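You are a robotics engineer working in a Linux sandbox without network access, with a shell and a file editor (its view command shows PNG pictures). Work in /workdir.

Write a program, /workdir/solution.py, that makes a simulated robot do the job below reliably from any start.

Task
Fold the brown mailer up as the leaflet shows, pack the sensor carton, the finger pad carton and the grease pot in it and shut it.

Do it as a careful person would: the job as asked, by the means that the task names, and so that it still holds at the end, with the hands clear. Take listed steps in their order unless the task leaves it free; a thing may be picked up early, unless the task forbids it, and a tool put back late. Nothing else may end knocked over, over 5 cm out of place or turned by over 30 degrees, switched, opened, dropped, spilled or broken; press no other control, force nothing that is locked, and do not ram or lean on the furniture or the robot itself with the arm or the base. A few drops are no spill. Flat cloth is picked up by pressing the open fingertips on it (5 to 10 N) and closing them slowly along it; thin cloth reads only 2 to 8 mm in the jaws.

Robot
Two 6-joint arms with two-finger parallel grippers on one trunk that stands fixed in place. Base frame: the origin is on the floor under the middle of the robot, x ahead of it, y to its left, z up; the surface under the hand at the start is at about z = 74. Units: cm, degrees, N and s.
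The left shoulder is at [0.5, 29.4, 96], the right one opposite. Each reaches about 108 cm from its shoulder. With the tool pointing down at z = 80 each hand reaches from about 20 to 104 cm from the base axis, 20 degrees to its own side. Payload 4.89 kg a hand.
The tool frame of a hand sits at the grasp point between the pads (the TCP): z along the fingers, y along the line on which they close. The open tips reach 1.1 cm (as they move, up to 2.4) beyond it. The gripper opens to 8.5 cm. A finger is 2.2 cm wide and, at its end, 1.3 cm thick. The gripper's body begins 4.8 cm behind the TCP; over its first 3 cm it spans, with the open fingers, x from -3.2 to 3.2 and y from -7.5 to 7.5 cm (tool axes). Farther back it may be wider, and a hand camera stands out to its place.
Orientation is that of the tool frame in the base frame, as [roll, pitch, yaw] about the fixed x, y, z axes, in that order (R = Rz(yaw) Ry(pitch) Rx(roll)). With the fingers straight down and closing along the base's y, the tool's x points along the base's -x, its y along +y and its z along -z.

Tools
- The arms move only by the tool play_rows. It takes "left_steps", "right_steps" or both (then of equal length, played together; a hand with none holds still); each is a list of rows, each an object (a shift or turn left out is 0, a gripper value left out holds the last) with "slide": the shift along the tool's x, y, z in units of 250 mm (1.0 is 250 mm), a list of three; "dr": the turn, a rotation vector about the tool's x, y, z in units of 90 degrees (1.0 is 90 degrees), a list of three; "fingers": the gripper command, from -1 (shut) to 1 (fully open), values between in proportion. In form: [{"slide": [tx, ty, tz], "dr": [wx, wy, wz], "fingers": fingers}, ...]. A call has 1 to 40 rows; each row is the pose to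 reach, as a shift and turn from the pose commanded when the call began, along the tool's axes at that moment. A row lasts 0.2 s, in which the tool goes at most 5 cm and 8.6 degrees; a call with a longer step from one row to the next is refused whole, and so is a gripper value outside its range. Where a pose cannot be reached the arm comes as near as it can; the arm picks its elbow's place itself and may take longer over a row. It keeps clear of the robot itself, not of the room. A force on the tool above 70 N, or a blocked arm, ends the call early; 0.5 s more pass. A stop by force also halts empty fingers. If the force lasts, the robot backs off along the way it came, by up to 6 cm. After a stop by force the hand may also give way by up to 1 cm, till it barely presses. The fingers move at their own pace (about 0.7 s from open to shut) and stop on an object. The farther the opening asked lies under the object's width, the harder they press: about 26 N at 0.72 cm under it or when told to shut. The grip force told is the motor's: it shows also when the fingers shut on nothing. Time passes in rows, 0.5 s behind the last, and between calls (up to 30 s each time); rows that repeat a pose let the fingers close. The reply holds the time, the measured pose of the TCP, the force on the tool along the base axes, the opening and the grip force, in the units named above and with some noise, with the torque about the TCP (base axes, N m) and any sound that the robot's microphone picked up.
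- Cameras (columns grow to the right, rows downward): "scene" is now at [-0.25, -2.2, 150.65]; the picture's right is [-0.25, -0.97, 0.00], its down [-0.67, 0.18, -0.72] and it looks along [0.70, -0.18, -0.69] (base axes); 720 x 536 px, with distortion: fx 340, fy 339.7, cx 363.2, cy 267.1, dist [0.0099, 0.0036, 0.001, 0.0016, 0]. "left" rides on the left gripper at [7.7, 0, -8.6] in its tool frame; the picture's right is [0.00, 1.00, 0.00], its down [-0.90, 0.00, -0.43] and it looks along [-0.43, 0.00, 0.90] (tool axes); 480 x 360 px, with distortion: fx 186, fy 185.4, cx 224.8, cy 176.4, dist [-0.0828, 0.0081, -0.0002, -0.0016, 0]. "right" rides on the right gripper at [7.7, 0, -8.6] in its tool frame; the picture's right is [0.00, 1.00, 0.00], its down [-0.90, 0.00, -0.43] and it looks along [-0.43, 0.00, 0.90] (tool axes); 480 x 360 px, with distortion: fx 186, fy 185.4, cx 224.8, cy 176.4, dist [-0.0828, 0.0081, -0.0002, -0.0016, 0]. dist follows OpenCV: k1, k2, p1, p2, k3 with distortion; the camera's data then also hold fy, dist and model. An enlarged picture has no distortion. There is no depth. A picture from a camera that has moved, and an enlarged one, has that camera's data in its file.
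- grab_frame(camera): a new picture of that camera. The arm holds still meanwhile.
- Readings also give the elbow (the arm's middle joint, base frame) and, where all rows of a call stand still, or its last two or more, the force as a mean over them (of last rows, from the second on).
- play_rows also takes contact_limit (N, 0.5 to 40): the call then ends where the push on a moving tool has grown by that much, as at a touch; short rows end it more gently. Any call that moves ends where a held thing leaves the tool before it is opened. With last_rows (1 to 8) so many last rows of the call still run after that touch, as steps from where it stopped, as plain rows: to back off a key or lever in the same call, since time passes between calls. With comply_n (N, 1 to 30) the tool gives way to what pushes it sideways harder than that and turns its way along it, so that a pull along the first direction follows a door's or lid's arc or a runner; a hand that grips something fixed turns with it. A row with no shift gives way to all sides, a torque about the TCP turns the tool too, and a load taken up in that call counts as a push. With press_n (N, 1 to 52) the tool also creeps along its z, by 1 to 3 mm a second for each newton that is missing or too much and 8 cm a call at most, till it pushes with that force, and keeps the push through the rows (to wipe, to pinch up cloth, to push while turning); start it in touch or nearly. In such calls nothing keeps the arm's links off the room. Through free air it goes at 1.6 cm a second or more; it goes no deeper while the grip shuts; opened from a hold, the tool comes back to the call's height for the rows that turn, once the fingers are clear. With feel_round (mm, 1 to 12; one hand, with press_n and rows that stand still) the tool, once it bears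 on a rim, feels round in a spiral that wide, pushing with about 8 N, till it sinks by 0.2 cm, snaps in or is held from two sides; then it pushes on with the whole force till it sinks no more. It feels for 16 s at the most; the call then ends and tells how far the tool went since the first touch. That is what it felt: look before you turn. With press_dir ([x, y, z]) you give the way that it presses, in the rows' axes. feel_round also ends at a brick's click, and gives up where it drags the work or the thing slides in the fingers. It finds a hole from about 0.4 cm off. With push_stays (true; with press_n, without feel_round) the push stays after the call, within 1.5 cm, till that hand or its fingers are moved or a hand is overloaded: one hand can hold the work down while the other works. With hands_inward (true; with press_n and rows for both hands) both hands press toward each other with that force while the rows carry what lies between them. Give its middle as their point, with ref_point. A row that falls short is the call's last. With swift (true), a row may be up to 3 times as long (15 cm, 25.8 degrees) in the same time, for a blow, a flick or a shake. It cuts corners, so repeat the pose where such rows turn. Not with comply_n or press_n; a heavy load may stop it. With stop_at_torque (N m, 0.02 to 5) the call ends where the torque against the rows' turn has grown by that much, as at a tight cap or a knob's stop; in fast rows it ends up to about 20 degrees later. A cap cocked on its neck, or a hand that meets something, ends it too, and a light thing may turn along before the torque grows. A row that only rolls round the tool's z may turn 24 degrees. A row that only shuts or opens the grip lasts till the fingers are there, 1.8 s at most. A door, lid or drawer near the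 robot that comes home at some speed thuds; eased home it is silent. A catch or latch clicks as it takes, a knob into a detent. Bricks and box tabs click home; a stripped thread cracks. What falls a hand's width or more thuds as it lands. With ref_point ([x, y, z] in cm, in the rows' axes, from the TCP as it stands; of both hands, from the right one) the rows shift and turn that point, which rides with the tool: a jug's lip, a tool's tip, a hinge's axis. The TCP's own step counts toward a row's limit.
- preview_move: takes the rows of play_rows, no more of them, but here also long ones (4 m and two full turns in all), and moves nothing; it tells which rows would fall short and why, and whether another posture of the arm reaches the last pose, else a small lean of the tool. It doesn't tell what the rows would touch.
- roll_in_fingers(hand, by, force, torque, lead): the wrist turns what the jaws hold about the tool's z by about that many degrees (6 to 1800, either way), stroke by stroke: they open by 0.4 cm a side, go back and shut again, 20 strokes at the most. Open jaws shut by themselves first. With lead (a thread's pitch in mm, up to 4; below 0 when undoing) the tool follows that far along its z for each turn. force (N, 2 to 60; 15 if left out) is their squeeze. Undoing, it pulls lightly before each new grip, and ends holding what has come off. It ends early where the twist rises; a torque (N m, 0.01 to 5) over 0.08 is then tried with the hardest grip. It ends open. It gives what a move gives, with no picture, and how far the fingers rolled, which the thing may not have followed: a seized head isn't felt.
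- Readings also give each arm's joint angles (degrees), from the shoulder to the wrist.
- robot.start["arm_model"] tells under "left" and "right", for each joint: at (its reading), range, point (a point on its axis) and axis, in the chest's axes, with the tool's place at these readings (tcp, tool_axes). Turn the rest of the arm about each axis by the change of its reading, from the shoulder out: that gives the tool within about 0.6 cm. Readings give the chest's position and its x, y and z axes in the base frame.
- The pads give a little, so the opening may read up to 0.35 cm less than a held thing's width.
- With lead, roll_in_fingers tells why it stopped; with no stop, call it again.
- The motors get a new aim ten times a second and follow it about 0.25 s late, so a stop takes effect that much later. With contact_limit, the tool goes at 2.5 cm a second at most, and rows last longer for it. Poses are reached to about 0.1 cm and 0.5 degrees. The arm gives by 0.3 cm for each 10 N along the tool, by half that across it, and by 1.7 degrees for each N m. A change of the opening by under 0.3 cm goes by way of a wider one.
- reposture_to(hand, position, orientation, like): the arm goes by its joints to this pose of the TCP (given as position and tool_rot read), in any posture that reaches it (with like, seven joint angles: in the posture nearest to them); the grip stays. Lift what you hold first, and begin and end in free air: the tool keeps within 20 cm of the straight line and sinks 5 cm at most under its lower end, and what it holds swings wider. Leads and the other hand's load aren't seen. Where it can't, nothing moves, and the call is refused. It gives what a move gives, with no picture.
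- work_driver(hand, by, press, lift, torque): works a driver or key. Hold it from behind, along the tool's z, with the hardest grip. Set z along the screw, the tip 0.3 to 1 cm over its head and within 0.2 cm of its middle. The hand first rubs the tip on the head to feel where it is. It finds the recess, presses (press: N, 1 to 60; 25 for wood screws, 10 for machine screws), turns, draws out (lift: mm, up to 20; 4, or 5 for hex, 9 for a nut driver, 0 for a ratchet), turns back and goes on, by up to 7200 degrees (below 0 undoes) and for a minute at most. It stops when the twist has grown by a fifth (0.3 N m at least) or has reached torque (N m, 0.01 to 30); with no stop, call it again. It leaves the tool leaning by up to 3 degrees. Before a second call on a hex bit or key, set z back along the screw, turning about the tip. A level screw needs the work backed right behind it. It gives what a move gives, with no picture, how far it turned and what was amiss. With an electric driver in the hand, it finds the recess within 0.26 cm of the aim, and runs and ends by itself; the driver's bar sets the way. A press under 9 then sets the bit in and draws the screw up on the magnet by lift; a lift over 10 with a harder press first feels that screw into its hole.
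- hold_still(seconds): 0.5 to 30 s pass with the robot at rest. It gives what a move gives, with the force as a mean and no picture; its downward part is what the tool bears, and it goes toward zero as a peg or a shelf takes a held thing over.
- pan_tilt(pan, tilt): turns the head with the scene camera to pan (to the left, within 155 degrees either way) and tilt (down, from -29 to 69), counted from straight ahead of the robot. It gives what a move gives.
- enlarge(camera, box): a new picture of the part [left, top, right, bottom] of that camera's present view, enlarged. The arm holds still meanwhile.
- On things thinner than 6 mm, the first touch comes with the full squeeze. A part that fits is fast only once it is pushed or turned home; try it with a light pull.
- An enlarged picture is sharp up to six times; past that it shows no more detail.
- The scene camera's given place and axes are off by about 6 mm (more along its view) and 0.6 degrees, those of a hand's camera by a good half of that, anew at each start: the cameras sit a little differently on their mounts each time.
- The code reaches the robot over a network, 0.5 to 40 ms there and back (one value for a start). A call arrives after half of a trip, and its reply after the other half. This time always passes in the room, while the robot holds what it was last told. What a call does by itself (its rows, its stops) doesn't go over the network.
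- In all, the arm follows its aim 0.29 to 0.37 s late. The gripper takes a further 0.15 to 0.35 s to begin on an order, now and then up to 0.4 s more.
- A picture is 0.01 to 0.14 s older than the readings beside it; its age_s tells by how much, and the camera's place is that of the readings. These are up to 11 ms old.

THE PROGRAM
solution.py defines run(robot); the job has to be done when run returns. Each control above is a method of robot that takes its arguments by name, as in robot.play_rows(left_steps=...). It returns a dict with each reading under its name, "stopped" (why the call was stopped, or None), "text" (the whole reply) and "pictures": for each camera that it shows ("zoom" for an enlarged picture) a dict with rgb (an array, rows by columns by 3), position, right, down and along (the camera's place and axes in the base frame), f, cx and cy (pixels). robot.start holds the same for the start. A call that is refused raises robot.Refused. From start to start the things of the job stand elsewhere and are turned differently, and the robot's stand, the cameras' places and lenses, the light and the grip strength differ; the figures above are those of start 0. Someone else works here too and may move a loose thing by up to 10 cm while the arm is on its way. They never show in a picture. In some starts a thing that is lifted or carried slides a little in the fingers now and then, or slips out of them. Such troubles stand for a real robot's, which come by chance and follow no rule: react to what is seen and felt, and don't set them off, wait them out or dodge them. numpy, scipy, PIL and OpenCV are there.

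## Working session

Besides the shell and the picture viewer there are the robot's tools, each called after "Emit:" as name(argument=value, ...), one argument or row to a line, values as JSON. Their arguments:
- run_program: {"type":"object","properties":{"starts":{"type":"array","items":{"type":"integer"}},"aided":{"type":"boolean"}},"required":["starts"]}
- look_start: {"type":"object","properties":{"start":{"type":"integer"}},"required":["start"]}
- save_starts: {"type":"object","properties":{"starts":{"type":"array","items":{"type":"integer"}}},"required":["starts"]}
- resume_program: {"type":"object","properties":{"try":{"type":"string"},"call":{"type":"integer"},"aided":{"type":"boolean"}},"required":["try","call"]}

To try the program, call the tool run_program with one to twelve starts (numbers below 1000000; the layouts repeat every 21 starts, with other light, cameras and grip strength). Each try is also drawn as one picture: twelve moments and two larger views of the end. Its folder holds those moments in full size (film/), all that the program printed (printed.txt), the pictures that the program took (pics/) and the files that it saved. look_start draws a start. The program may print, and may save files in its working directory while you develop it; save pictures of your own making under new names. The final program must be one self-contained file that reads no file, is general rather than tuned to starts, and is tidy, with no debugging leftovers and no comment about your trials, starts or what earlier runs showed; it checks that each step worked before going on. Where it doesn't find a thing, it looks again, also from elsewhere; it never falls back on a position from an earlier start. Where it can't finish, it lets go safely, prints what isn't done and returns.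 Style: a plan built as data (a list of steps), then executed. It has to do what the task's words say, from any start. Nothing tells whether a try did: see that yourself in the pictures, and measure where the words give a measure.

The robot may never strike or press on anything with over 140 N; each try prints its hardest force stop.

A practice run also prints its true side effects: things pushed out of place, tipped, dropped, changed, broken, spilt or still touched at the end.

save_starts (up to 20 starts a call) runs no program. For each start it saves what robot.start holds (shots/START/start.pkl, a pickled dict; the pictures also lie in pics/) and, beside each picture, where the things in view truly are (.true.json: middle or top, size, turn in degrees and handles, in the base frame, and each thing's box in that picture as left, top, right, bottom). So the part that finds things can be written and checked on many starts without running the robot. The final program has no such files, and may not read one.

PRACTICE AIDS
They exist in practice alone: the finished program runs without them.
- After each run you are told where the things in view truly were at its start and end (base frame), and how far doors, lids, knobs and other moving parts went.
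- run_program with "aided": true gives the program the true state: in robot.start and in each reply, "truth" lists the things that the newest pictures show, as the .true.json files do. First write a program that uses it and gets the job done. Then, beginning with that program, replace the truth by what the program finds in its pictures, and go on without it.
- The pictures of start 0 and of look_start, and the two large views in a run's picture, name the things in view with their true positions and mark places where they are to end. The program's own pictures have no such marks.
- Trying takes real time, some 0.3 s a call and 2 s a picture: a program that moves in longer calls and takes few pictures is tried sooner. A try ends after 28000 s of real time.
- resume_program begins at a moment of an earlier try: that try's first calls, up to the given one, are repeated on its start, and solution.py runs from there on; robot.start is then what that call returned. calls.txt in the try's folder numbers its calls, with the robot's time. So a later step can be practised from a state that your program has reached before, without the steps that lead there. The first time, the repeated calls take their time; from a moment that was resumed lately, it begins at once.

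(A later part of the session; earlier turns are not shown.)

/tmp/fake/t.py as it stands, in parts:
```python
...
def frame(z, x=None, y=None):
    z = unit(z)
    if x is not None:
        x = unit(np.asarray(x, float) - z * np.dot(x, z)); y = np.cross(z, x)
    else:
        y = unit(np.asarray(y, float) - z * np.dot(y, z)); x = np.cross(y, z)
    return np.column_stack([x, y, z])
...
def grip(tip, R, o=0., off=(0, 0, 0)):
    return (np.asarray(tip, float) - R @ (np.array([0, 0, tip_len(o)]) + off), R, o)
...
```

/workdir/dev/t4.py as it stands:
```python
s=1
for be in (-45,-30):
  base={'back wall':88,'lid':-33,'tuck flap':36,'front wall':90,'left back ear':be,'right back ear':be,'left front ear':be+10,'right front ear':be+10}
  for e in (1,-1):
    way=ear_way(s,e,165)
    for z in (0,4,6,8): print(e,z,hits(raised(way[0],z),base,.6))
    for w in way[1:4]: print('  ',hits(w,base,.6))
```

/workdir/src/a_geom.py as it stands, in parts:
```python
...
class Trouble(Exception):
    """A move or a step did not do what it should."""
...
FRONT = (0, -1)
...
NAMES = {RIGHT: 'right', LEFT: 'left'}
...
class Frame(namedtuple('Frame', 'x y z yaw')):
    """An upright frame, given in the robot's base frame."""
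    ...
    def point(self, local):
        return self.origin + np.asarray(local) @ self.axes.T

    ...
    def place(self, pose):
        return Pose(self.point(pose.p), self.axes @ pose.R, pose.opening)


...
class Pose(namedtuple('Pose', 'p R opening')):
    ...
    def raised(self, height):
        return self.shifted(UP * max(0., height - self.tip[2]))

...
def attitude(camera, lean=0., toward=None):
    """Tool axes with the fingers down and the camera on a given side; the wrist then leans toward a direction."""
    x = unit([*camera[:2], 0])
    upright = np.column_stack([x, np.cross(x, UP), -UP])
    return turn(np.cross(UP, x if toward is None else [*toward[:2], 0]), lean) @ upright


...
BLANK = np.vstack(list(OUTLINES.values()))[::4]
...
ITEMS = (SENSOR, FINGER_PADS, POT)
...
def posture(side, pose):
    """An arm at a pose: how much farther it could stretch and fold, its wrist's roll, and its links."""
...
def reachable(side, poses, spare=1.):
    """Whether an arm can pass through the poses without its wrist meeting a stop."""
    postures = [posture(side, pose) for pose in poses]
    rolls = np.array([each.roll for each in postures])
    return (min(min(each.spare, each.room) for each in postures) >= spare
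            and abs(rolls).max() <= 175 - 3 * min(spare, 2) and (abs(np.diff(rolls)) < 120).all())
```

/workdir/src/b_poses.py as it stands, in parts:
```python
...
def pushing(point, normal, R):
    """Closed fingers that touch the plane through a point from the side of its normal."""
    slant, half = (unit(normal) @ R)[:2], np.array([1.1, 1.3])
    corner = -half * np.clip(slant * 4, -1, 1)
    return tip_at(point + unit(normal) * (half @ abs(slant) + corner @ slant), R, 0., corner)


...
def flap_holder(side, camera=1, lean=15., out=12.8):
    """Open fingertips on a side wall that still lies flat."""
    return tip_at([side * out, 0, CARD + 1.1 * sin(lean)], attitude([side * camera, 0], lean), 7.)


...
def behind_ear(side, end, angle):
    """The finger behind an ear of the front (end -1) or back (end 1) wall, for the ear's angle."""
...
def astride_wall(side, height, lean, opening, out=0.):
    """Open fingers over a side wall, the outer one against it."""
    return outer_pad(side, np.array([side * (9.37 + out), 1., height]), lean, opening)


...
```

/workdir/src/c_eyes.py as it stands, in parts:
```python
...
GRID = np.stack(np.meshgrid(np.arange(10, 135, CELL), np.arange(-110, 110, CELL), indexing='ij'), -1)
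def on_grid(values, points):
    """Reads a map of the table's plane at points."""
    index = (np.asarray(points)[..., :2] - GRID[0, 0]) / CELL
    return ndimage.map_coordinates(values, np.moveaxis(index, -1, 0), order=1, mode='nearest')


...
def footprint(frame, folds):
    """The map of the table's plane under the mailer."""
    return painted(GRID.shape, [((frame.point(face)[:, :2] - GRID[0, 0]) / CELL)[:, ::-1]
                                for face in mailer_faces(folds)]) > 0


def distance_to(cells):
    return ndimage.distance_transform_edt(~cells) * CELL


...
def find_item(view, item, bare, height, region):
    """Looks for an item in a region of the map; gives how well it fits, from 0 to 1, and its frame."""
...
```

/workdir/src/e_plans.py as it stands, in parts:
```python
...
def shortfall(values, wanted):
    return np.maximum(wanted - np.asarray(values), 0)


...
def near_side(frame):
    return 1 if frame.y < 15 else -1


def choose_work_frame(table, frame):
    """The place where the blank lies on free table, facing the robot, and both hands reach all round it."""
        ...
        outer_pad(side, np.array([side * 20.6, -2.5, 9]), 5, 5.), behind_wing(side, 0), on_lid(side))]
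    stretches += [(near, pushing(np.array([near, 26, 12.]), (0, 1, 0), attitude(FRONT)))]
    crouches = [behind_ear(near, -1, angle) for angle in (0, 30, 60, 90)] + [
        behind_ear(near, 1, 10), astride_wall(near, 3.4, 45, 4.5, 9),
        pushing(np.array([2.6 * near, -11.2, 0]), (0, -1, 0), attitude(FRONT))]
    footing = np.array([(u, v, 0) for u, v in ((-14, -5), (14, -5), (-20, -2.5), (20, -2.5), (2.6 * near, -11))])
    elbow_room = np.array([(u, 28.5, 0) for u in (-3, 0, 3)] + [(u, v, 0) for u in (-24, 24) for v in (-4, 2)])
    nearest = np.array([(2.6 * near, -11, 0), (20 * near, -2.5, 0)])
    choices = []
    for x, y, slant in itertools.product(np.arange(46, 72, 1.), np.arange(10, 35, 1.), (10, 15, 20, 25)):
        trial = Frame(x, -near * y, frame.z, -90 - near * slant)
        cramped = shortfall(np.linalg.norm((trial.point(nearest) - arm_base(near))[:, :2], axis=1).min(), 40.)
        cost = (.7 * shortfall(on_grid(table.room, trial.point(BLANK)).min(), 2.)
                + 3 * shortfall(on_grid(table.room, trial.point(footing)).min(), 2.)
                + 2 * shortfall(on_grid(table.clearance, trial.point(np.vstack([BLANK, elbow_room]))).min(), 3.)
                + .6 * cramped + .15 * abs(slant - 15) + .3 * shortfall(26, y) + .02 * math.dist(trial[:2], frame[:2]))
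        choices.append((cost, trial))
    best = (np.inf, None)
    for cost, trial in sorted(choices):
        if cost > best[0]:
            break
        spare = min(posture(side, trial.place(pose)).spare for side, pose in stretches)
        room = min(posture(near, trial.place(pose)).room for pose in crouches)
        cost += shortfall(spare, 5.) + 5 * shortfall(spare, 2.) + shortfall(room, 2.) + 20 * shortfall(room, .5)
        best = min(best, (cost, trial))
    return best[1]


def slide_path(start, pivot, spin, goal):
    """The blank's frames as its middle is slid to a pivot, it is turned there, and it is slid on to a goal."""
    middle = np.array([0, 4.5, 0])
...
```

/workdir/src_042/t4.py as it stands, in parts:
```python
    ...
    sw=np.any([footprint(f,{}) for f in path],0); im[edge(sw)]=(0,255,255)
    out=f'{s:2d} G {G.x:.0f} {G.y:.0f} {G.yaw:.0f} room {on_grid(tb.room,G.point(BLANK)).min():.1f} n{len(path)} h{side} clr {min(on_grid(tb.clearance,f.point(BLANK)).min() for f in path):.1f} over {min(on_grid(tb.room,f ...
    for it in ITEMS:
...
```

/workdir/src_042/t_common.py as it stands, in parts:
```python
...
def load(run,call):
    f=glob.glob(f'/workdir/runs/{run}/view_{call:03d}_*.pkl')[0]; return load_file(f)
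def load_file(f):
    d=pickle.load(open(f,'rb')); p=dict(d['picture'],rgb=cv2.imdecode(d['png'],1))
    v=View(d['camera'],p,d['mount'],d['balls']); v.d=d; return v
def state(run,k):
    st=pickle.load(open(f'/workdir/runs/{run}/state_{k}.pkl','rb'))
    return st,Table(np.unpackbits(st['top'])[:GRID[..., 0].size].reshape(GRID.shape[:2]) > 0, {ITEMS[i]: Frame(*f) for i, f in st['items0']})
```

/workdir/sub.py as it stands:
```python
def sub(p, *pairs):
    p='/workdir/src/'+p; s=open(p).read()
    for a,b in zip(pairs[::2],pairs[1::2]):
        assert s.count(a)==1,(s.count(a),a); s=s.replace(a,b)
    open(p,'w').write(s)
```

View /workdir/v.png

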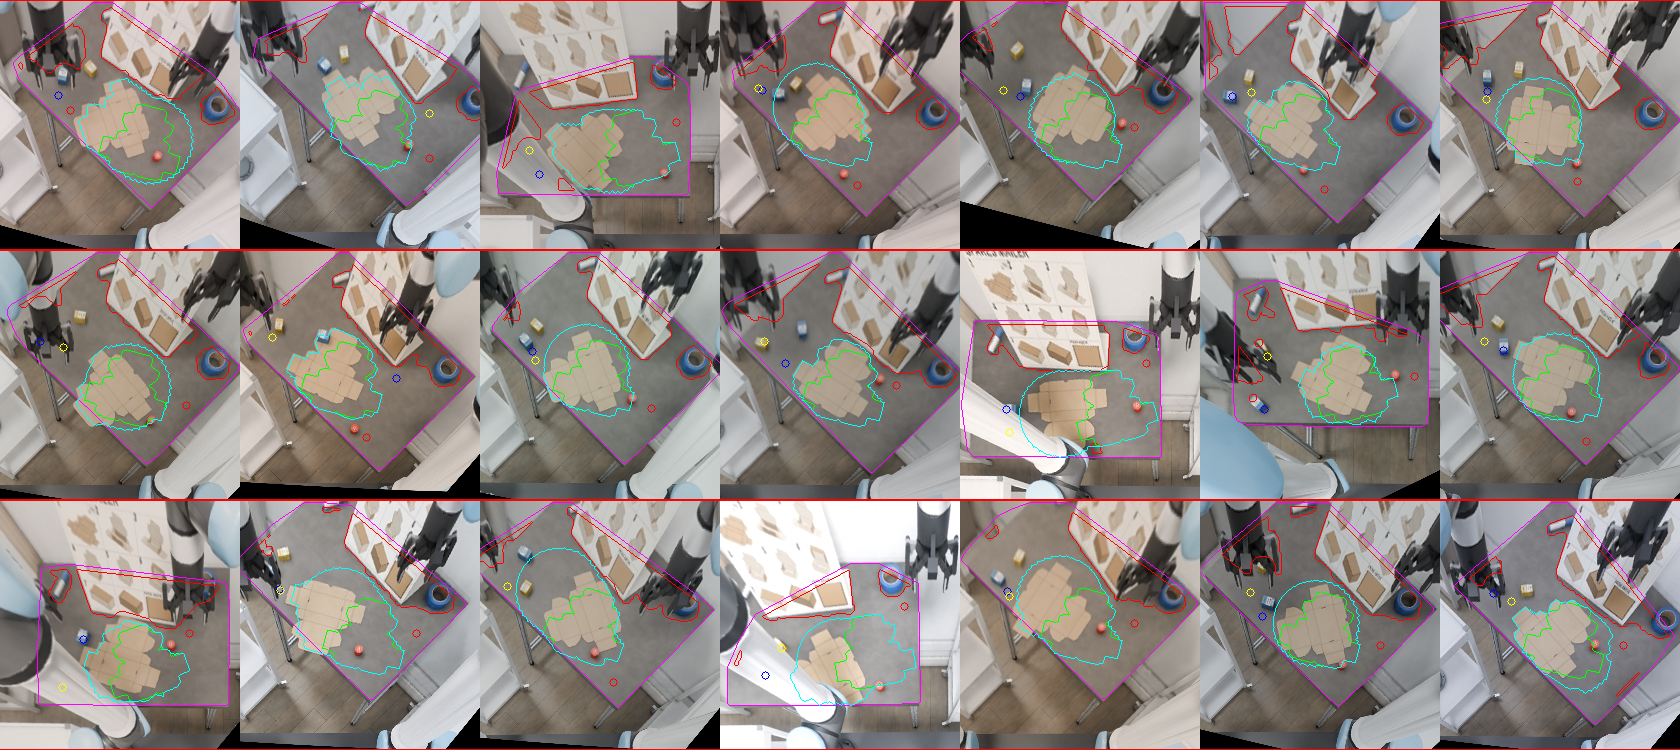

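```bash
cd /workdir && cat > src/t12.py <<'EOF'
for r in ('044_start116','044_start119'):
    st,tb=state(r,1); F=Frame(*st['frame']); G0=Frame(*st['goal']); near=near_side(F)
    crouches = [behind_ear(near, -1, angle) for angle in (0, 30, 60, 90)] + [
        behind_ear(near, 1, 10), astride_wall(near, 3.4, 45, 4.5, 9),
        pushing(np.array([2.6 * near, -11.2, 0]), (0, -1, 0), attitude(FRONT))]
    elbow_room = np.array([(u, 28.5, 0) for u in (-3, 0, 3)] + [(u, v, 0) for u in (-24, 24) for v in (-4, 2)])
    G=choose_work_frame(tb,F)
    for g in (G0,G,Frame(45,27,74,-75),Frame(46,26,74,-80),Frame(45,25,74,-80),Frame(46,20,74,-75),Frame(47,17,74,-75),Frame(47,14,74,-75),Frame(48,14,74,-70)):
        print(r,np.round(g,1),'room',round(on_grid(tb.room,g.point(BLANK)).min(),1),'clr',round(on_grid(tb.clearance,g.point(BLANK)).min(),1),'elbow',np.round(on_grid(tb.clearance,g.point(elbow_room)),1),'body',np.round([posture(near,g.place(p)).room for p in crouches],1))
EOF
./ot t12.py
```

```text
044_start116 [ 46.  28.  74. -75.] room 2.1 clr 4.9 elbow [ 3.2  2.5  1.7 39.7 34.3 37.9 31.9] body [ 1.5  3.4  4.5  5.5 11.3 11.3  2.2]
044_start116 [ 46.  28.  74. -75.] room 2.1 clr 4.9 elbow [ 3.2  2.5  1.7 39.7 34.3 37.9 31.9] body [ 1.5  3.4  4.5  5.5 11.3 11.3  2.2]
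044_start116 [ 45  27  74 -75] room 1.1 clr 6.2 elbow [ 4.2  3.5  2.7 41.  35.3 39.1 33.1] body [0.6 2.5 3.6 4.4 9.9 9.9 1.8]
044_start116 [ 46  26  74 -80] room 0.8 clr 5.5 elbow [ 2.5  2.2  4.3 38.1 32.2 40.5 34.6] body [ 2.6  4.6  5.8  6.9 13.1 13.2  2.6]
044_start116 [ 45  25  74 -80] room -0.9 clr 6.7 elbow [ 3.5  3.6  5.6 39.1 33.2 41.8 35.9] body [ 1.8  3.7  4.9  5.8 11.8 11.8  2.3]
044_start116 [ 46  20  74 -75] room -5.6 clr 7.0 elbow [ 3.7  5.2  7.7 40.1 34.3 40.7 34.8] body [3.6 5.  5.9 6.1 8.3 6.8 6.9]
044_start116 [ 47  17  74 -75] room -8.6 clr 7.0 elbow [ 5.2  7.8  9.3 39.1 33.3 41.2 35.5] body [5.7 7.  7.8 7.8 8.7 6.3 9.8]
044_start116 [ 47  14  74 -75] room -11.6 clr 8.6 elbow [ 8.1 10.1  9.2 39.1 33.3 42.8 37.2] body [ 7.2  8.3  9.   8.7  8.4  5.2 12. ]
044_start116 [ 48  14  74 -70] room -11.9 clr 7.6 elbow [ 5.9  8.3  8.7 40.  34.3 40.1 34.4] body [ 7.8  8.7  9.3  8.7  6.7  2.6 13.6]
044_start119 [ 46.  30.  74. -70.] room 1.4 clr 3.3 elbow [ 6.9  5.2  3.3 41.5 35.9 23.3 17.5] body [0.5 2.3 3.4 4.2 9.5 9.4 1.8]
044_start119 [ 47.  30.  74. -70.] room 2.3 clr 2.3 elbow [ 6.   4.2  2.4 40.5 34.9 22.5 16.7] body [ 1.5  3.3  4.4  5.2 10.4 10.2  2.8]
044_start119 [ 45  27  74 -75] room 0.5 clr 0.5 elbow [ 5.4  3.7  2.2 40.6 34.8 27.7 22.1] body [0.6 2.5 3.6 4.4 9.9 9.9 1.8]
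044_start119 [ 46  26  74 -80] room -1.2 clr -1.2 elbow [ 2.6  1.3 -1.5 37.6 31.7 29.3 23.9] body [ 2.6  4.6  5.8  6.9 13.1 13.2  2.6]
044_start119 [ 45  25  74 -80] room -0.3 clr -0.3 elbow [ 3.3  1.3 -1.5 38.6 32.7 30.6 25.3] body [ 1.8  3.7  4.9  5.8 11.8 11.8  2.3]
044_start119 [ 46  20  74 -75] room -1.7 clr -1.7 elbow [ 1.8 -1.2 -3.8 38.4 34.  31.4 26.2] body [3.6 5.  5.9 6.1 8.3 6.8 6.9]
044_start119 [ 47  17  74 -75] room -2.2 clr -2.2 elbow [-1.4 -4.  -5.  36.3 31.6 32.8 27.8] body [5.7 7.  7.8 7.8 8.7 6.3 9.8]
044_start119 [ 47  14  74 -75] room -1.6 clr -1.6 elbow [-3.3 -4.3 -3.7 35.4 30.4 35.  30.2] body [ 7.2  8.3  9.   8.7  8.4  5.2 12. ]
044_start119 [ 48  14  74 -70] room -2.5 clr -2.5 elbow [-1.9 -4.3 -5.6 36.  31.2 32.8 27.6] body [ 7.8  8.7  9.3  8.7  6.7  2.6 13.6]
```

```bash
cd /workdir; ./sec 044_start121 0 3 130
```

```text
survey (65.0 -13.0 -110.0) [0.95, 0.96, 0.96]|6 survey e[0.29 0.22 -0.1]|#8 sight s left 0.98 (105.5 16.5 148.7) e[-0.19 0.48 -0]|11 gripped 5.99|#12 stop: row 9 (left hand): the held thing left the tool; the commanded p|SLIP sensor carton|#15 sight s left 0.00 None |#17 sight s scene 0.00 None |#18 sight s scene 0.97 (106.6 17.1 149.4) e[1.72 0.04 0]|#20 sight f left 0.87 (89.1 16.0 57.0) e[0.04 0.32 0]|23 gripped 3.63|25 set down 3.63 0.00|#28 sight f left 0.79 (91.4 25.3 57.8) e[0.07 0.34 1]|#31 sight g right 0.96 (56.7 -18.0 -3.9) e[-0.33 -0.30 0]|34 gripped 3.93|36 set down 3.93 0.06|#39 sight g right 0.96 (43.1 -28.6 0.4) e[-0.42 -0.31 0]|42 found 0.64 e[0.26 -0.07 0.8]|#46 JUMP sensor carton [104.9, 17.1, 75.1] [112.6, 15.1, 75.1] [82. 9. 73.] [ 47. -50. 104.]|#46 JUMP finger pad carton [91.3, 25.0, 75.0] [92.4, 26.9, 75.0] [82. 9. 73.] [ 47. -50. 104.]|#47 JUMP sensor carton [112.6, 15.1, 75.1] [118.8, 13.0, 75.1] [69.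 -2. 73.] [ 47. -50. 104.]|#48 stop: row 7 (left hand): the held thing left the tool; the commanded p|49 slid e[-6.89 13.14 66.7]|TROUBLE the mailer does not look as it should ['arrange:1361', 'slide:1389', 'find_mailer:1177']|52 failed|TROUBLE the mailer does not look as it should ['recover:1125', 'find_mailer:1177']|55 failed|TROUBLE the mailer does not look as it should ['recover:1125', 'find_mailer:1177']|57 failed|57 end|
```

```bash
cd /workdir && python3 - <<'EOF'
from sub import sub
sub('e_plans.py',
"""    choices = []
    for dx, dy, spin in itertools.product(np.arange(-16, 17, 2.), np.arange(-16, 17, 2.), spins):
        path = slide_path(start, centre + (dx, dy), spin, goal)
        points = np.array([frame.point(BLANK[::3]) for frame in path])
        cost = (shortfall(on_grid(table.clearance, points), 2.).max(1).sum()
                + .4 * shortfall(on_grid(table.room, points), .5).max(1).sum() + .1 * len(path))
        choices.append((cost, path))
    for _, path in sorted(choices):
        grips = []
        for side, end, camera in itertools.product(NAMES, NAMES, (1, -1)):
            pose = flap_holder(end, camera, 0., 11.7)._replace(opening=8.2)
            poses = [start.place(pose.raised(14))] + [frame.place(pose) for frame in path]
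            if reachable(side, poses, 1.5):
                grips.append((min(posture(side, each).spare for each in poses[::3]), side, pose))
        if grips:
            return path, *max(grips, key=lambda grip: grip[0])[1:]
    raise Trouble('no hand can slide the blank to where it can be folded')
""",
"""    choices = []
    for dx, dy, spin in itertools.product(np.arange(-16, 17, 2.), np.arange(-16, 17, 2.), spins):
        path = slide_path(start, centre + (dx, dy), spin, goal)
        points = np.array([frame.point(BLANK[::3]) for frame in path])
        brushes = [np.linalg.norm(points - frame.origin, axis=2).min() for frame in table.items.values()]
        cost = (shortfall(on_grid(table.clearance, points), 2.).max(1).sum()
                + .4 * shortfall(on_grid(table.room, points), .5).max(1).sum() + .1 * len(path)
                + .5 * np.minimum(shortfall(brushes, 6.), 3).sum())
        for end in NAMES:
            fingertips = [frame.point([[end * 11.7, -4.7, 0], [end * 11.7, 4.7, 0]]) for frame in path]
            choices.append((cost + 10 * shortfall(on_grid(table.room, fingertips).min(), 3.), end, path))
    for _, end, path in sorted(choices):
        grips = []
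        for side, camera in itertools.product(NAMES, (1, -1)):
            pose = flap_holder(end, camera, 0., 11.7)._replace(opening=8.2)
            poses = [start.place(pose.raised(14))] + [frame.place(pose) for frame in path]
            if reachable(side, poses, 1.5):
                grips.append((min(posture(side, each).spare for each in poses[::3]), side, pose))
        if grips:
            return path, *max(grips, key=lambda grip: grip[0])[1:]
    raise Trouble('no hand can slide the blank to where it can be folded')
""")
EOF
sed -i 's/over {min(on_grid(tb.room,f.point(BLANK)).min() for f in path):.1f}/over {min(on_grid(tb.room,f.point(BLANK)).min() for f in path):.1f} tips {min(on_grid(tb.room,[f.place(pose).tip+f.place(pose).R[:,1]*k*4.7 for k in (1,-1)]).min() for f in path):.1f} sp {min(posture(side,f.place(pose)).spare for f in path):.1f} it {[round(on_grid(distance_to(sw),[f])[0]) for f in items.values()]}/' src/t4.py; ./ot t4.py | cut -d'|' -f1
```

```text
 0 G 57 -30 -105 room 0.9 n22 h1 clr 1.8 over -0.2 tips 5.3 sp 32.8 it [19, 11, 0] 
 1 G 64 -26 -110 room -3.0 n10 h1 clr 2.3 over -3.0 tips 5.3 sp 29.2 it [6, 8, 0] 
 2 G 54 25 -75 room 4.9 n17 h-1 clr 3.0 over 1.8 tips 9.6 sp 31.8 it [11, 12, 0] 
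 3 G 64 -16 -105 room -0.3 n19 h1 clr 0.8 over -1.1 tips 4.2 sp 16.5 it [9, 5, 5] 
 4 G 63 -21 -105 room 2.1 n17 h1 clr 2.2 over -0.5 tips 6.3 sp 6.4 it [10, 23, 0] 
 5 G 62 -10 -105 room -0.3 n7 h-1 clr 2.1 over -0.3 tips 4.2 sp 14.3 it [11, 12, 1] 
 6 G 65 -12 -110 room -0.9 n12 h1 clr 1.9 over -3.0 tips 3.9 sp 4.3 it [11, 5, 1] 
 7 G 59 -23 -105 room 1.8 n19 h1 clr 2.1 over -4.0 tips 6.0 sp 26.7 it [27, 20, 0] 
 8 G 63 -11 -105 room 0.7 n6 h-1 clr 2.8 over 0.7 tips 4.9 sp 15.7 it [0, 18, 6] 
 9 G 64 -17 -105 room 0.7 n18 h1 clr 1.1 over -2.3 tips 4.9 sp 12.8 it [10, 9, 0] 
10 G 59 -22 -105 room 1.1 n6 h1 clr 2.4 over 1.1 tips 5.3 sp 18.5 it [13, 22, 2] 
11 G 49 26 -75 room -0.0 n30 h-1 clr -1.6 over -1.8 tips 4.0 sp 29.0 it [10, 12, 0] 
12 G 61 26 -75 room 2.6 n8 h-1 clr 6.6 over 1.3 tips 7.1 sp 31.3 it [20, 20, 1] 
13 G 61 -21 -105 room 1.8 n24 h1 clr 1.6 over -0.6 tips 6.0 sp 10.7 it [7, 14, 0] 
14 G 47 30 -70 room 1.9 n9 h-1 clr 2.8 over 0.8 tips 5.5 sp 45.8 it [5, 14, 2] 
15 G 60 -22 -105 room 1.8 n28 h1 clr 1.5 over -4.1 tips 6.0 sp 8.4 it [13, 15, 0] 
16 G 65 -12 -110 room -1.2 n18 h1 clr 0.8 over -2.4 tips 3.5 sp 8.8 it [17, 6, 0] 
17 G 52 27 -80 room 1.8 n20 h-1 clr 2.3 over -0.1 tips 7.1 sp 49.4 it [12, 8, 2] 
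18 G 65 -21 -105 room -0.7 n20 h1 clr 2.1 over -3.1 tips 5.1 sp 9.3 it [9, 4, 0] 
19 G 63 -20 -105 room 2.6 n14 h1 clr 2.4 over -1.1 tips 6.2 sp 22.4 it [7, 21, 0] 
20 G 58 -22 -105 room 0.7 n12 h1 clr 1.8 over 0.7 tips 4.9 sp 17.2 it [18, 8, 0] 
1.4711408615112305 1.0019445419311523
```

```bash
cd /workdir && grep -h -E '!!' runs/044_*/log.txt | sed -E 's/[0-9]+(\.[0-9]+)?/N/g' | sort | uniq -c | sort -rn | cut -c1-220; grep -h -E 'stop:' runs/04[24]_*/log.txt | sed -E 's/[0-9]+(\.[0-9]+)?/N/g' | sort | uniq -c | sort -rn | cut -c1-200; ls runs/044_start116 | grep -v -E '^(view|state)_'; grep -n -i 'reach' runs/044_start116/*.txt | head -5 | cut -c1-300
```

```text
     12    !! left hand out of reach, approached as far as the arm can: row N (row N: the arm would meet the robot's body; short by N cm and N degrees)
     12    !! heard: click
      1    !! heard: thud
     42 #N   stop: row N (right hand): the held thing left the tool; the commanded 
     32 #N   stop: row N (left hand): the held thing left the tool; the commanded p
      3 #N   stop: row N (left hand): the held thing left the tool; the commanded 
      3 #N   stop: row N (left hand): the force on the tool passed its limit at N 
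      2 #N   stop: row N (right hand): the held thing left the tool; the commanded
calls.txt
film
film.png
log.txt
pics
printed.txt
solution.py
runs/044_start116/log.txt:4:== 1 slide the blank to where both hands reach it at call 6
runs/044_start116/log.txt:39:   !! left hand out of reach, approached as far as the arm can: row 6 (row 6: the arm would meet the robot's body; short by 0.9 cm and 0.0 degrees)
runs/044_start116/log.txt:58:   !! left hand out of reach, approached as far as the arm can: row 2 (row 2: the arm would meet the robot's body; short by 0.4 cm and 2.0 degrees)
runs/044_start116/log.txt:60:   !! left hand out of reach, approached as far as the arm can: row 1 (row 1: the arm would meet the robot's body; short by 0.6 cm and 1.0 degrees)
runs/044_start116/log.txt:71:   !! left hand out of reach, approached as far as the arm can: row 2 (row 2: the arm would meet the robot's body; short by 0.4 cm and 2.0 degrees)
```

```bash
cd /workdir && ./sec 044_start119 12 19 120 | cut -c1-3500; echo; ./sec 044_start107 5 7 140 | cut -c1-2500
```

```text
245 at [-26.1 29.5]|#248 sight s left 0.97 (64.7 63.8 70.6) e[-0.10 0.05 -0]|251 gripped 3.99| !! left hand out of reach, approached as far as the arm can: row 14 (row 14: the arm would meet the robot's body; short| !! left hand out of reach, approached as far as the arm can: row 1 (row 1: the arm would meet the robot's body; short b|253 set down 3.99 0.00|#254 JUMP sensor carton [30.8, 47.6, 81.8] [36.6, 65.9, 1.1] [31. 48. 83.] [ 48. -50. 104.]| !! heard: thud|#256 sight s left 0.00 None |#258 sight s scene 0.00 None |#259 sight s scene 0.32 (88.7 1.1 33.3) e[52.10 -64.78 -74]|#261 sight s left 0.00 None |#263 sight s left 0.00 None |#265 sight s left 0.00 None | !! left hand out of reach, approached as far as the arm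 can: row 7 (row 7: the arm would meet the robot's body; short b|#267 sight s left 0.00 None |#269 sight s left 0.00 None |#271 sight s left 0.00 None |#273 sight s left 0.49 (88.0 3.8 1.7) e[51.35 -62.12 75]| !! left hand out of reach, approached as far as the arm can: row 13 (row 13: the arm would meet the robot's body; short|#275 sight s left 0.00 None |#277 sight s left 0.00 None |#280 sight s right 0.36 (88.0 2.1 5.3) e[51.42 -63.76 78]|TROUBLE the sensor carton is nowhere to be seen ['pack:1619', 'carry:1315', 'locate:1257', 'look_for:1251']|280 failed|282 found 0.73 e[0.04 0.11 0.1]|283 found 0.72 e[0.04 0.11 0.1]|284 at [2.5 0.4]|#286 sight s right 0.00 None |286 aside 2.5 0.4 3.5|#294 sight s right 0.00 None |294 aside 2.5 0.4 3.5|#302 sight s right 0.00 None |302 aside 2.5 0.4 3.5|TROUBLE the sensor carton does not slide aside ['push_aside:1645']|309 failed|313 found 0.72 e[0.04 0.10 0.1]|314 found 0.72 e[0.04 0.11 0.1]|#317 sight s left 0.00 None |317 aside 2.5 0.4 3.5|#325 sight s left 0.00 None |325 aside 2.5 0.4 3.5|#333 sight s left 0.00 None |333 aside 2.5 0.4 3.5|TROUBLE the sensor carton does not slide aside ['push_aside:1645']|340 failed|344 found 0.73 e[0.04 0.11 0.1]|345 found 0.73 e[0.04 0.11 0.1]|#348 sight s right 0.00 None |348 aside 2.5 0.4 3.5|#356 sight s right 0.00 None |356 aside 2.5 0.4 3.5|#364 sight s right 0.00 None |364 aside 2.5 0.4 3.5|TROUBLE the sensor carton does not slide aside ['push_aside:1645']|371 failed|374 end|

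89 held 0.83 0.17 rF[-2 3 40] BW=91 L=-34 RBE=-40| feel 0.04/-1 0.01/0 0.02/3|94 42 0.15 lF[-1 -8 3] FW=40|96 50 FW=43|98 over lF[-0 -3 4] FW=157 LFE=-58 RFE=-58 e[-0.03 0.12 -1.1]|102 found 0.85 90 rF[-0 1 -0] lF[-0 -0 -1] LFE=-31 RFE=-31 e[-0.03 -0.03 0.1]| ex front wall 55 3.1/3.5|TROUBLE the front wall stands at 55 degrees ['expect:1196']|102 failed|106 found 0.81 FW=93 TF=21 e[-0.02 -0.06 -0.0]|107 found 0.81 54 e[-0.02 -0.13 -0.0]|114 held 0.44 1.61 rF[-1 1 43]|TROUBLE the mailer has been moved ['raise_front_wall:1502', 'hold_down:1088']|114 failed|118 found 0.70 rF[-1 0 1] BW=88 e[-0.01 -0.11 -0.2]|119 found 0.68 51 e[-0.02 -0.48 -0.1]|126 held 0.46 1.92 rF[-1 1 41]|TROUBLE the mailer has been moved ['raise_front_wall:1502', 'hold_down:1088']|126 failed|129 end rF[-1 0 0] e[1.00 -0.92 -0.1]|
```

```bash
cd /workdir && cat > src/t13.py <<'EOF'
for r in ('044_start105','044_start106','044_start113','044_start120','044_start119'):
    st,tb=state(r,12); out=[]
    for f in sorted(glob.glob(f'/workdir/runs/{r}/view_*.pkl')):
        d=pickle.load(open(f,'rb'))
        if not d['step'].startswith(('pack','push','see')) or d['camera']=='scene': continue
        v=load_file(f); F=Frame(*d['frame'])
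        if np.linalg.norm((v.position-F.origin)[:2])>14: continue
        bare = tb.bare & (tb.room > 2) & (distance_to(footprint(F, d['folds'])) > 2)
        region = (np.linalg.norm(GRID - F[:2], axis=2) < 10)
        o=''
        for it in ITEMS:
            fit,fr=find_item(v,it,bare,74.,region); t=d['truth'][it.name]; ins=math.dist(t['centre'][:2],F[:2])<9
            o+=f"{it.name[0].upper() if ins else it.name[0]}{fit:.2f}"+(f"({math.dist(t['centre'][:2],fr[:2]):.1f})" if ins and fr else '')+' '
        out.append(f.split('_')[-2]+' '+o)
    print(r,'| '.join(out[:12]))
EOF
./ot t13.py; grep -h '^   ex' runs/044_*/log.txt | awk '{k=$2" "$3" "$4; sub(/ -?[0-9]+$/,"",k); a[k]=a[k]" "$(NF-1)":"$NF} END{for(k in a) print k":"a[k]}' | sort
```

```text
044_start105 281 S0.95(0.2) f0.00 g0.00 | 283 S0.97(0.2) f0.00 g0.00 | 291 S0.93(0.1) f0.00 g0.00 | 302 S0.96(0.2) F0.98(0.3) g0.00 | 304 S0.94(0.2) F0.95(0.2) g0.00 | 312 S0.93(0.2) F0.93(0.3) g0.00 | 322 S0.96(0.2) F0.90(0.3) G0.93(0.2) | 324 S0.94(0.2) F0.91(0.4) G0.92(0.2) | 325 S0.95(0.2) F0.91(0.4) G0.95(0.2) | 326 S0.95(0.2) F0.92(0.4) G0.95(0.2) 
044_start106 262 S0.94(0.1) f0.00 g0.00 | 264 S0.93(0.1) f0.00 g0.00 | 272 S0.94(0.0) f0.00 g0.00 | 282 S0.89(0.1) F0.94(0.3) g0.00 | 284 S0.87(0.1) F0.96(0.2) g0.00 | 292 S0.89(0.1) F0.94(0.2) g0.00 | 302 S0.89(0.1) F0.89(0.2) G0.96(0.2) | 304 S0.91(0.1) F0.88(0.2) G0.95(0.2) | 305 S0.89(0.1) F0.86(0.2) G0.95(0.2) | 306 S0.88(0.1) F0.89(0.2) G0.95(0.2) 
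044_start113 265 S0.94(0.2) f0.00 g0.00 | 267 S0.95(0.2) f0.00 g0.00 | 275 S0.94(0.1) f0.00 g0.00 | 290 S0.90(0.1) F0.86(0.0) g0.00 | 292 S0.90(0.1) F0.89(0.0) g0.00 | 300 S0.91(0.1) F0.87(0.1) g0.00 | 311 S0.91(0.1) F0.86(0.2) G0.93(0.2) | 313 S0.93(0.1) F0.80(0.2) G0.95(0.2) | 314 S0.91(0.1) F0.76(0.3) G0.95(0.2) | 315 S0.91(0.1) F0.83(0.3) G0.95(0.2) 
044_start120 277 S0.94(0.2) f0.00 g0.00 | 279 S0.94(0.2) f0.00 g0.00 | 287 S0.93(0.2) f0.00 g0.00 | 297 S0.89(0.1) F0.87(0.0) g0.00 | 299 S0.89(0.1) F0.89(0.0) g0.00 | 307 S0.87(0.1) F0.82(0.2) g0.00 | 326 S0.91(0.2) F0.90(0.2) G0.93(0.2) | 328 S0.91(0.2) F0.80(0.2) G0.96(0.2) | 329 S0.91(0.2) F0.81(0.2) G0.96(0.2) | 330 S0.89(0.3) F0.80(0.2) G0.94(0.2) 
044_start119 265 s0.00 f0.00 g0.00 | 273 s0.00 f0.00 g0.00 | 286 s0.00 f0.00 g0.00 | 294 s0.00 f0.00 g0.00 | 302 s0.00 f0.00 g0.00 | 317 s0.00 f0.00 g0.00 | 325 s0.00 f0.00 g0.00 | 333 s0.00 f0.00 g0.00 | 348 s0.00 f0.00 g0.00 | 356 s0.00 f0.00 g0.00 | 364 s0.00 f0.00 g0.00 
back wall: 90:7.4/5.1 90:6.0/4.8 95:5.3/4.5 95:6.0/4.9 95:6.3/4.5 90:5.6/4.9 95:5.9/4.9
front wall: 50:3.5/3.6 45:3.4/3.7 55:3.1/3.5 50:3.2/3.6 55:3.4/3.7 55:3.4/3.7 50:3.2/3.5
left back ear: 85:1.7/0.8 95:2.0/0.7 95:2.0/1.0 -40:0.5/1.0 -45:0.4/0.8 -50:0.0/0.0 95:2.0/1.1
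left front ear: 90:1.4/0.4 95:1.4/0.3 100:1.5/0.8 -50:0.0/0.0 -50:0.0/0.0 -50:0.0/0.0 95:1.4/0.5
left lid wing: 100:1.3/0.7 100:2.2/1.4 105:1.7/1.4 85:2.2/2.1 105:1.2/0.9
left outer wall: 85:4.1/2.1 100:4.0/2.2 85:4.1/3.4 85:4.3/3.6 100:4.5/3.4 100:4.1/3.3
lid -30 7.5/5.9: -30:7.5/5.9
lid -30 7.6/6.6: -30:7.6/6.6
lid -30 7.7/6.6: -30:7.7/6.6
lid -30 7.8/6.8: -30:7.8/6.8
lid -30 8.1/7.4: -30:8.1/7.4
lid -40 4.5/3.4: -40:4.5/3.4
lid -40 4.7/2.9: -40:4.7/2.9 -40:4.7/2.9
lid -45 4.0/3.2: -45:4.0/3.2
lid -45 4.6/3.3: -45:4.6/3.3
lid -50 4.8/3.1: -50:4.8/3.1
lid -50 6.1/3.9: -50:6.1/3.9
lid 90 5.6/5.0: 90:5.6/5.0
lid 90 6.1/4.6: 90:6.1/4.6
lid 90 6.1/4.9: 90:6.1/4.9
lid 90 6.3/5.1: 90:6.3/5.1
lid 90 6.5/5.0: 90:6.5/5.0
right back ear: 95:1.8/0.9 95:1.8/0.9 95:1.9/1.0 95:1.9/1.0 95:1.7/0.8 95:1.9/1.0
right front ear: 90:1.4/0.9 80:1.4/0.5 95:1.4/0.6 95:1.7/0.6 95:1.6/0.5 90:1.4/0.7
right lid wing: 85:2.3/2.1 100:2.2/1.1 95:2.2/0.4 95:1.1/0.1 95:2.2/1.0
right outer wall: 100:4.0/2.6 95:3.7/1.1 80:4.0/1.1 80:4.6/1.3 80:4.2/1.1 95:4.0/1.0
tuck flap: 65:3.2/3.1 55:3.3/1.6 65:3.2/1.2 75:3.2/-0.1 60:3.3/2.1
```

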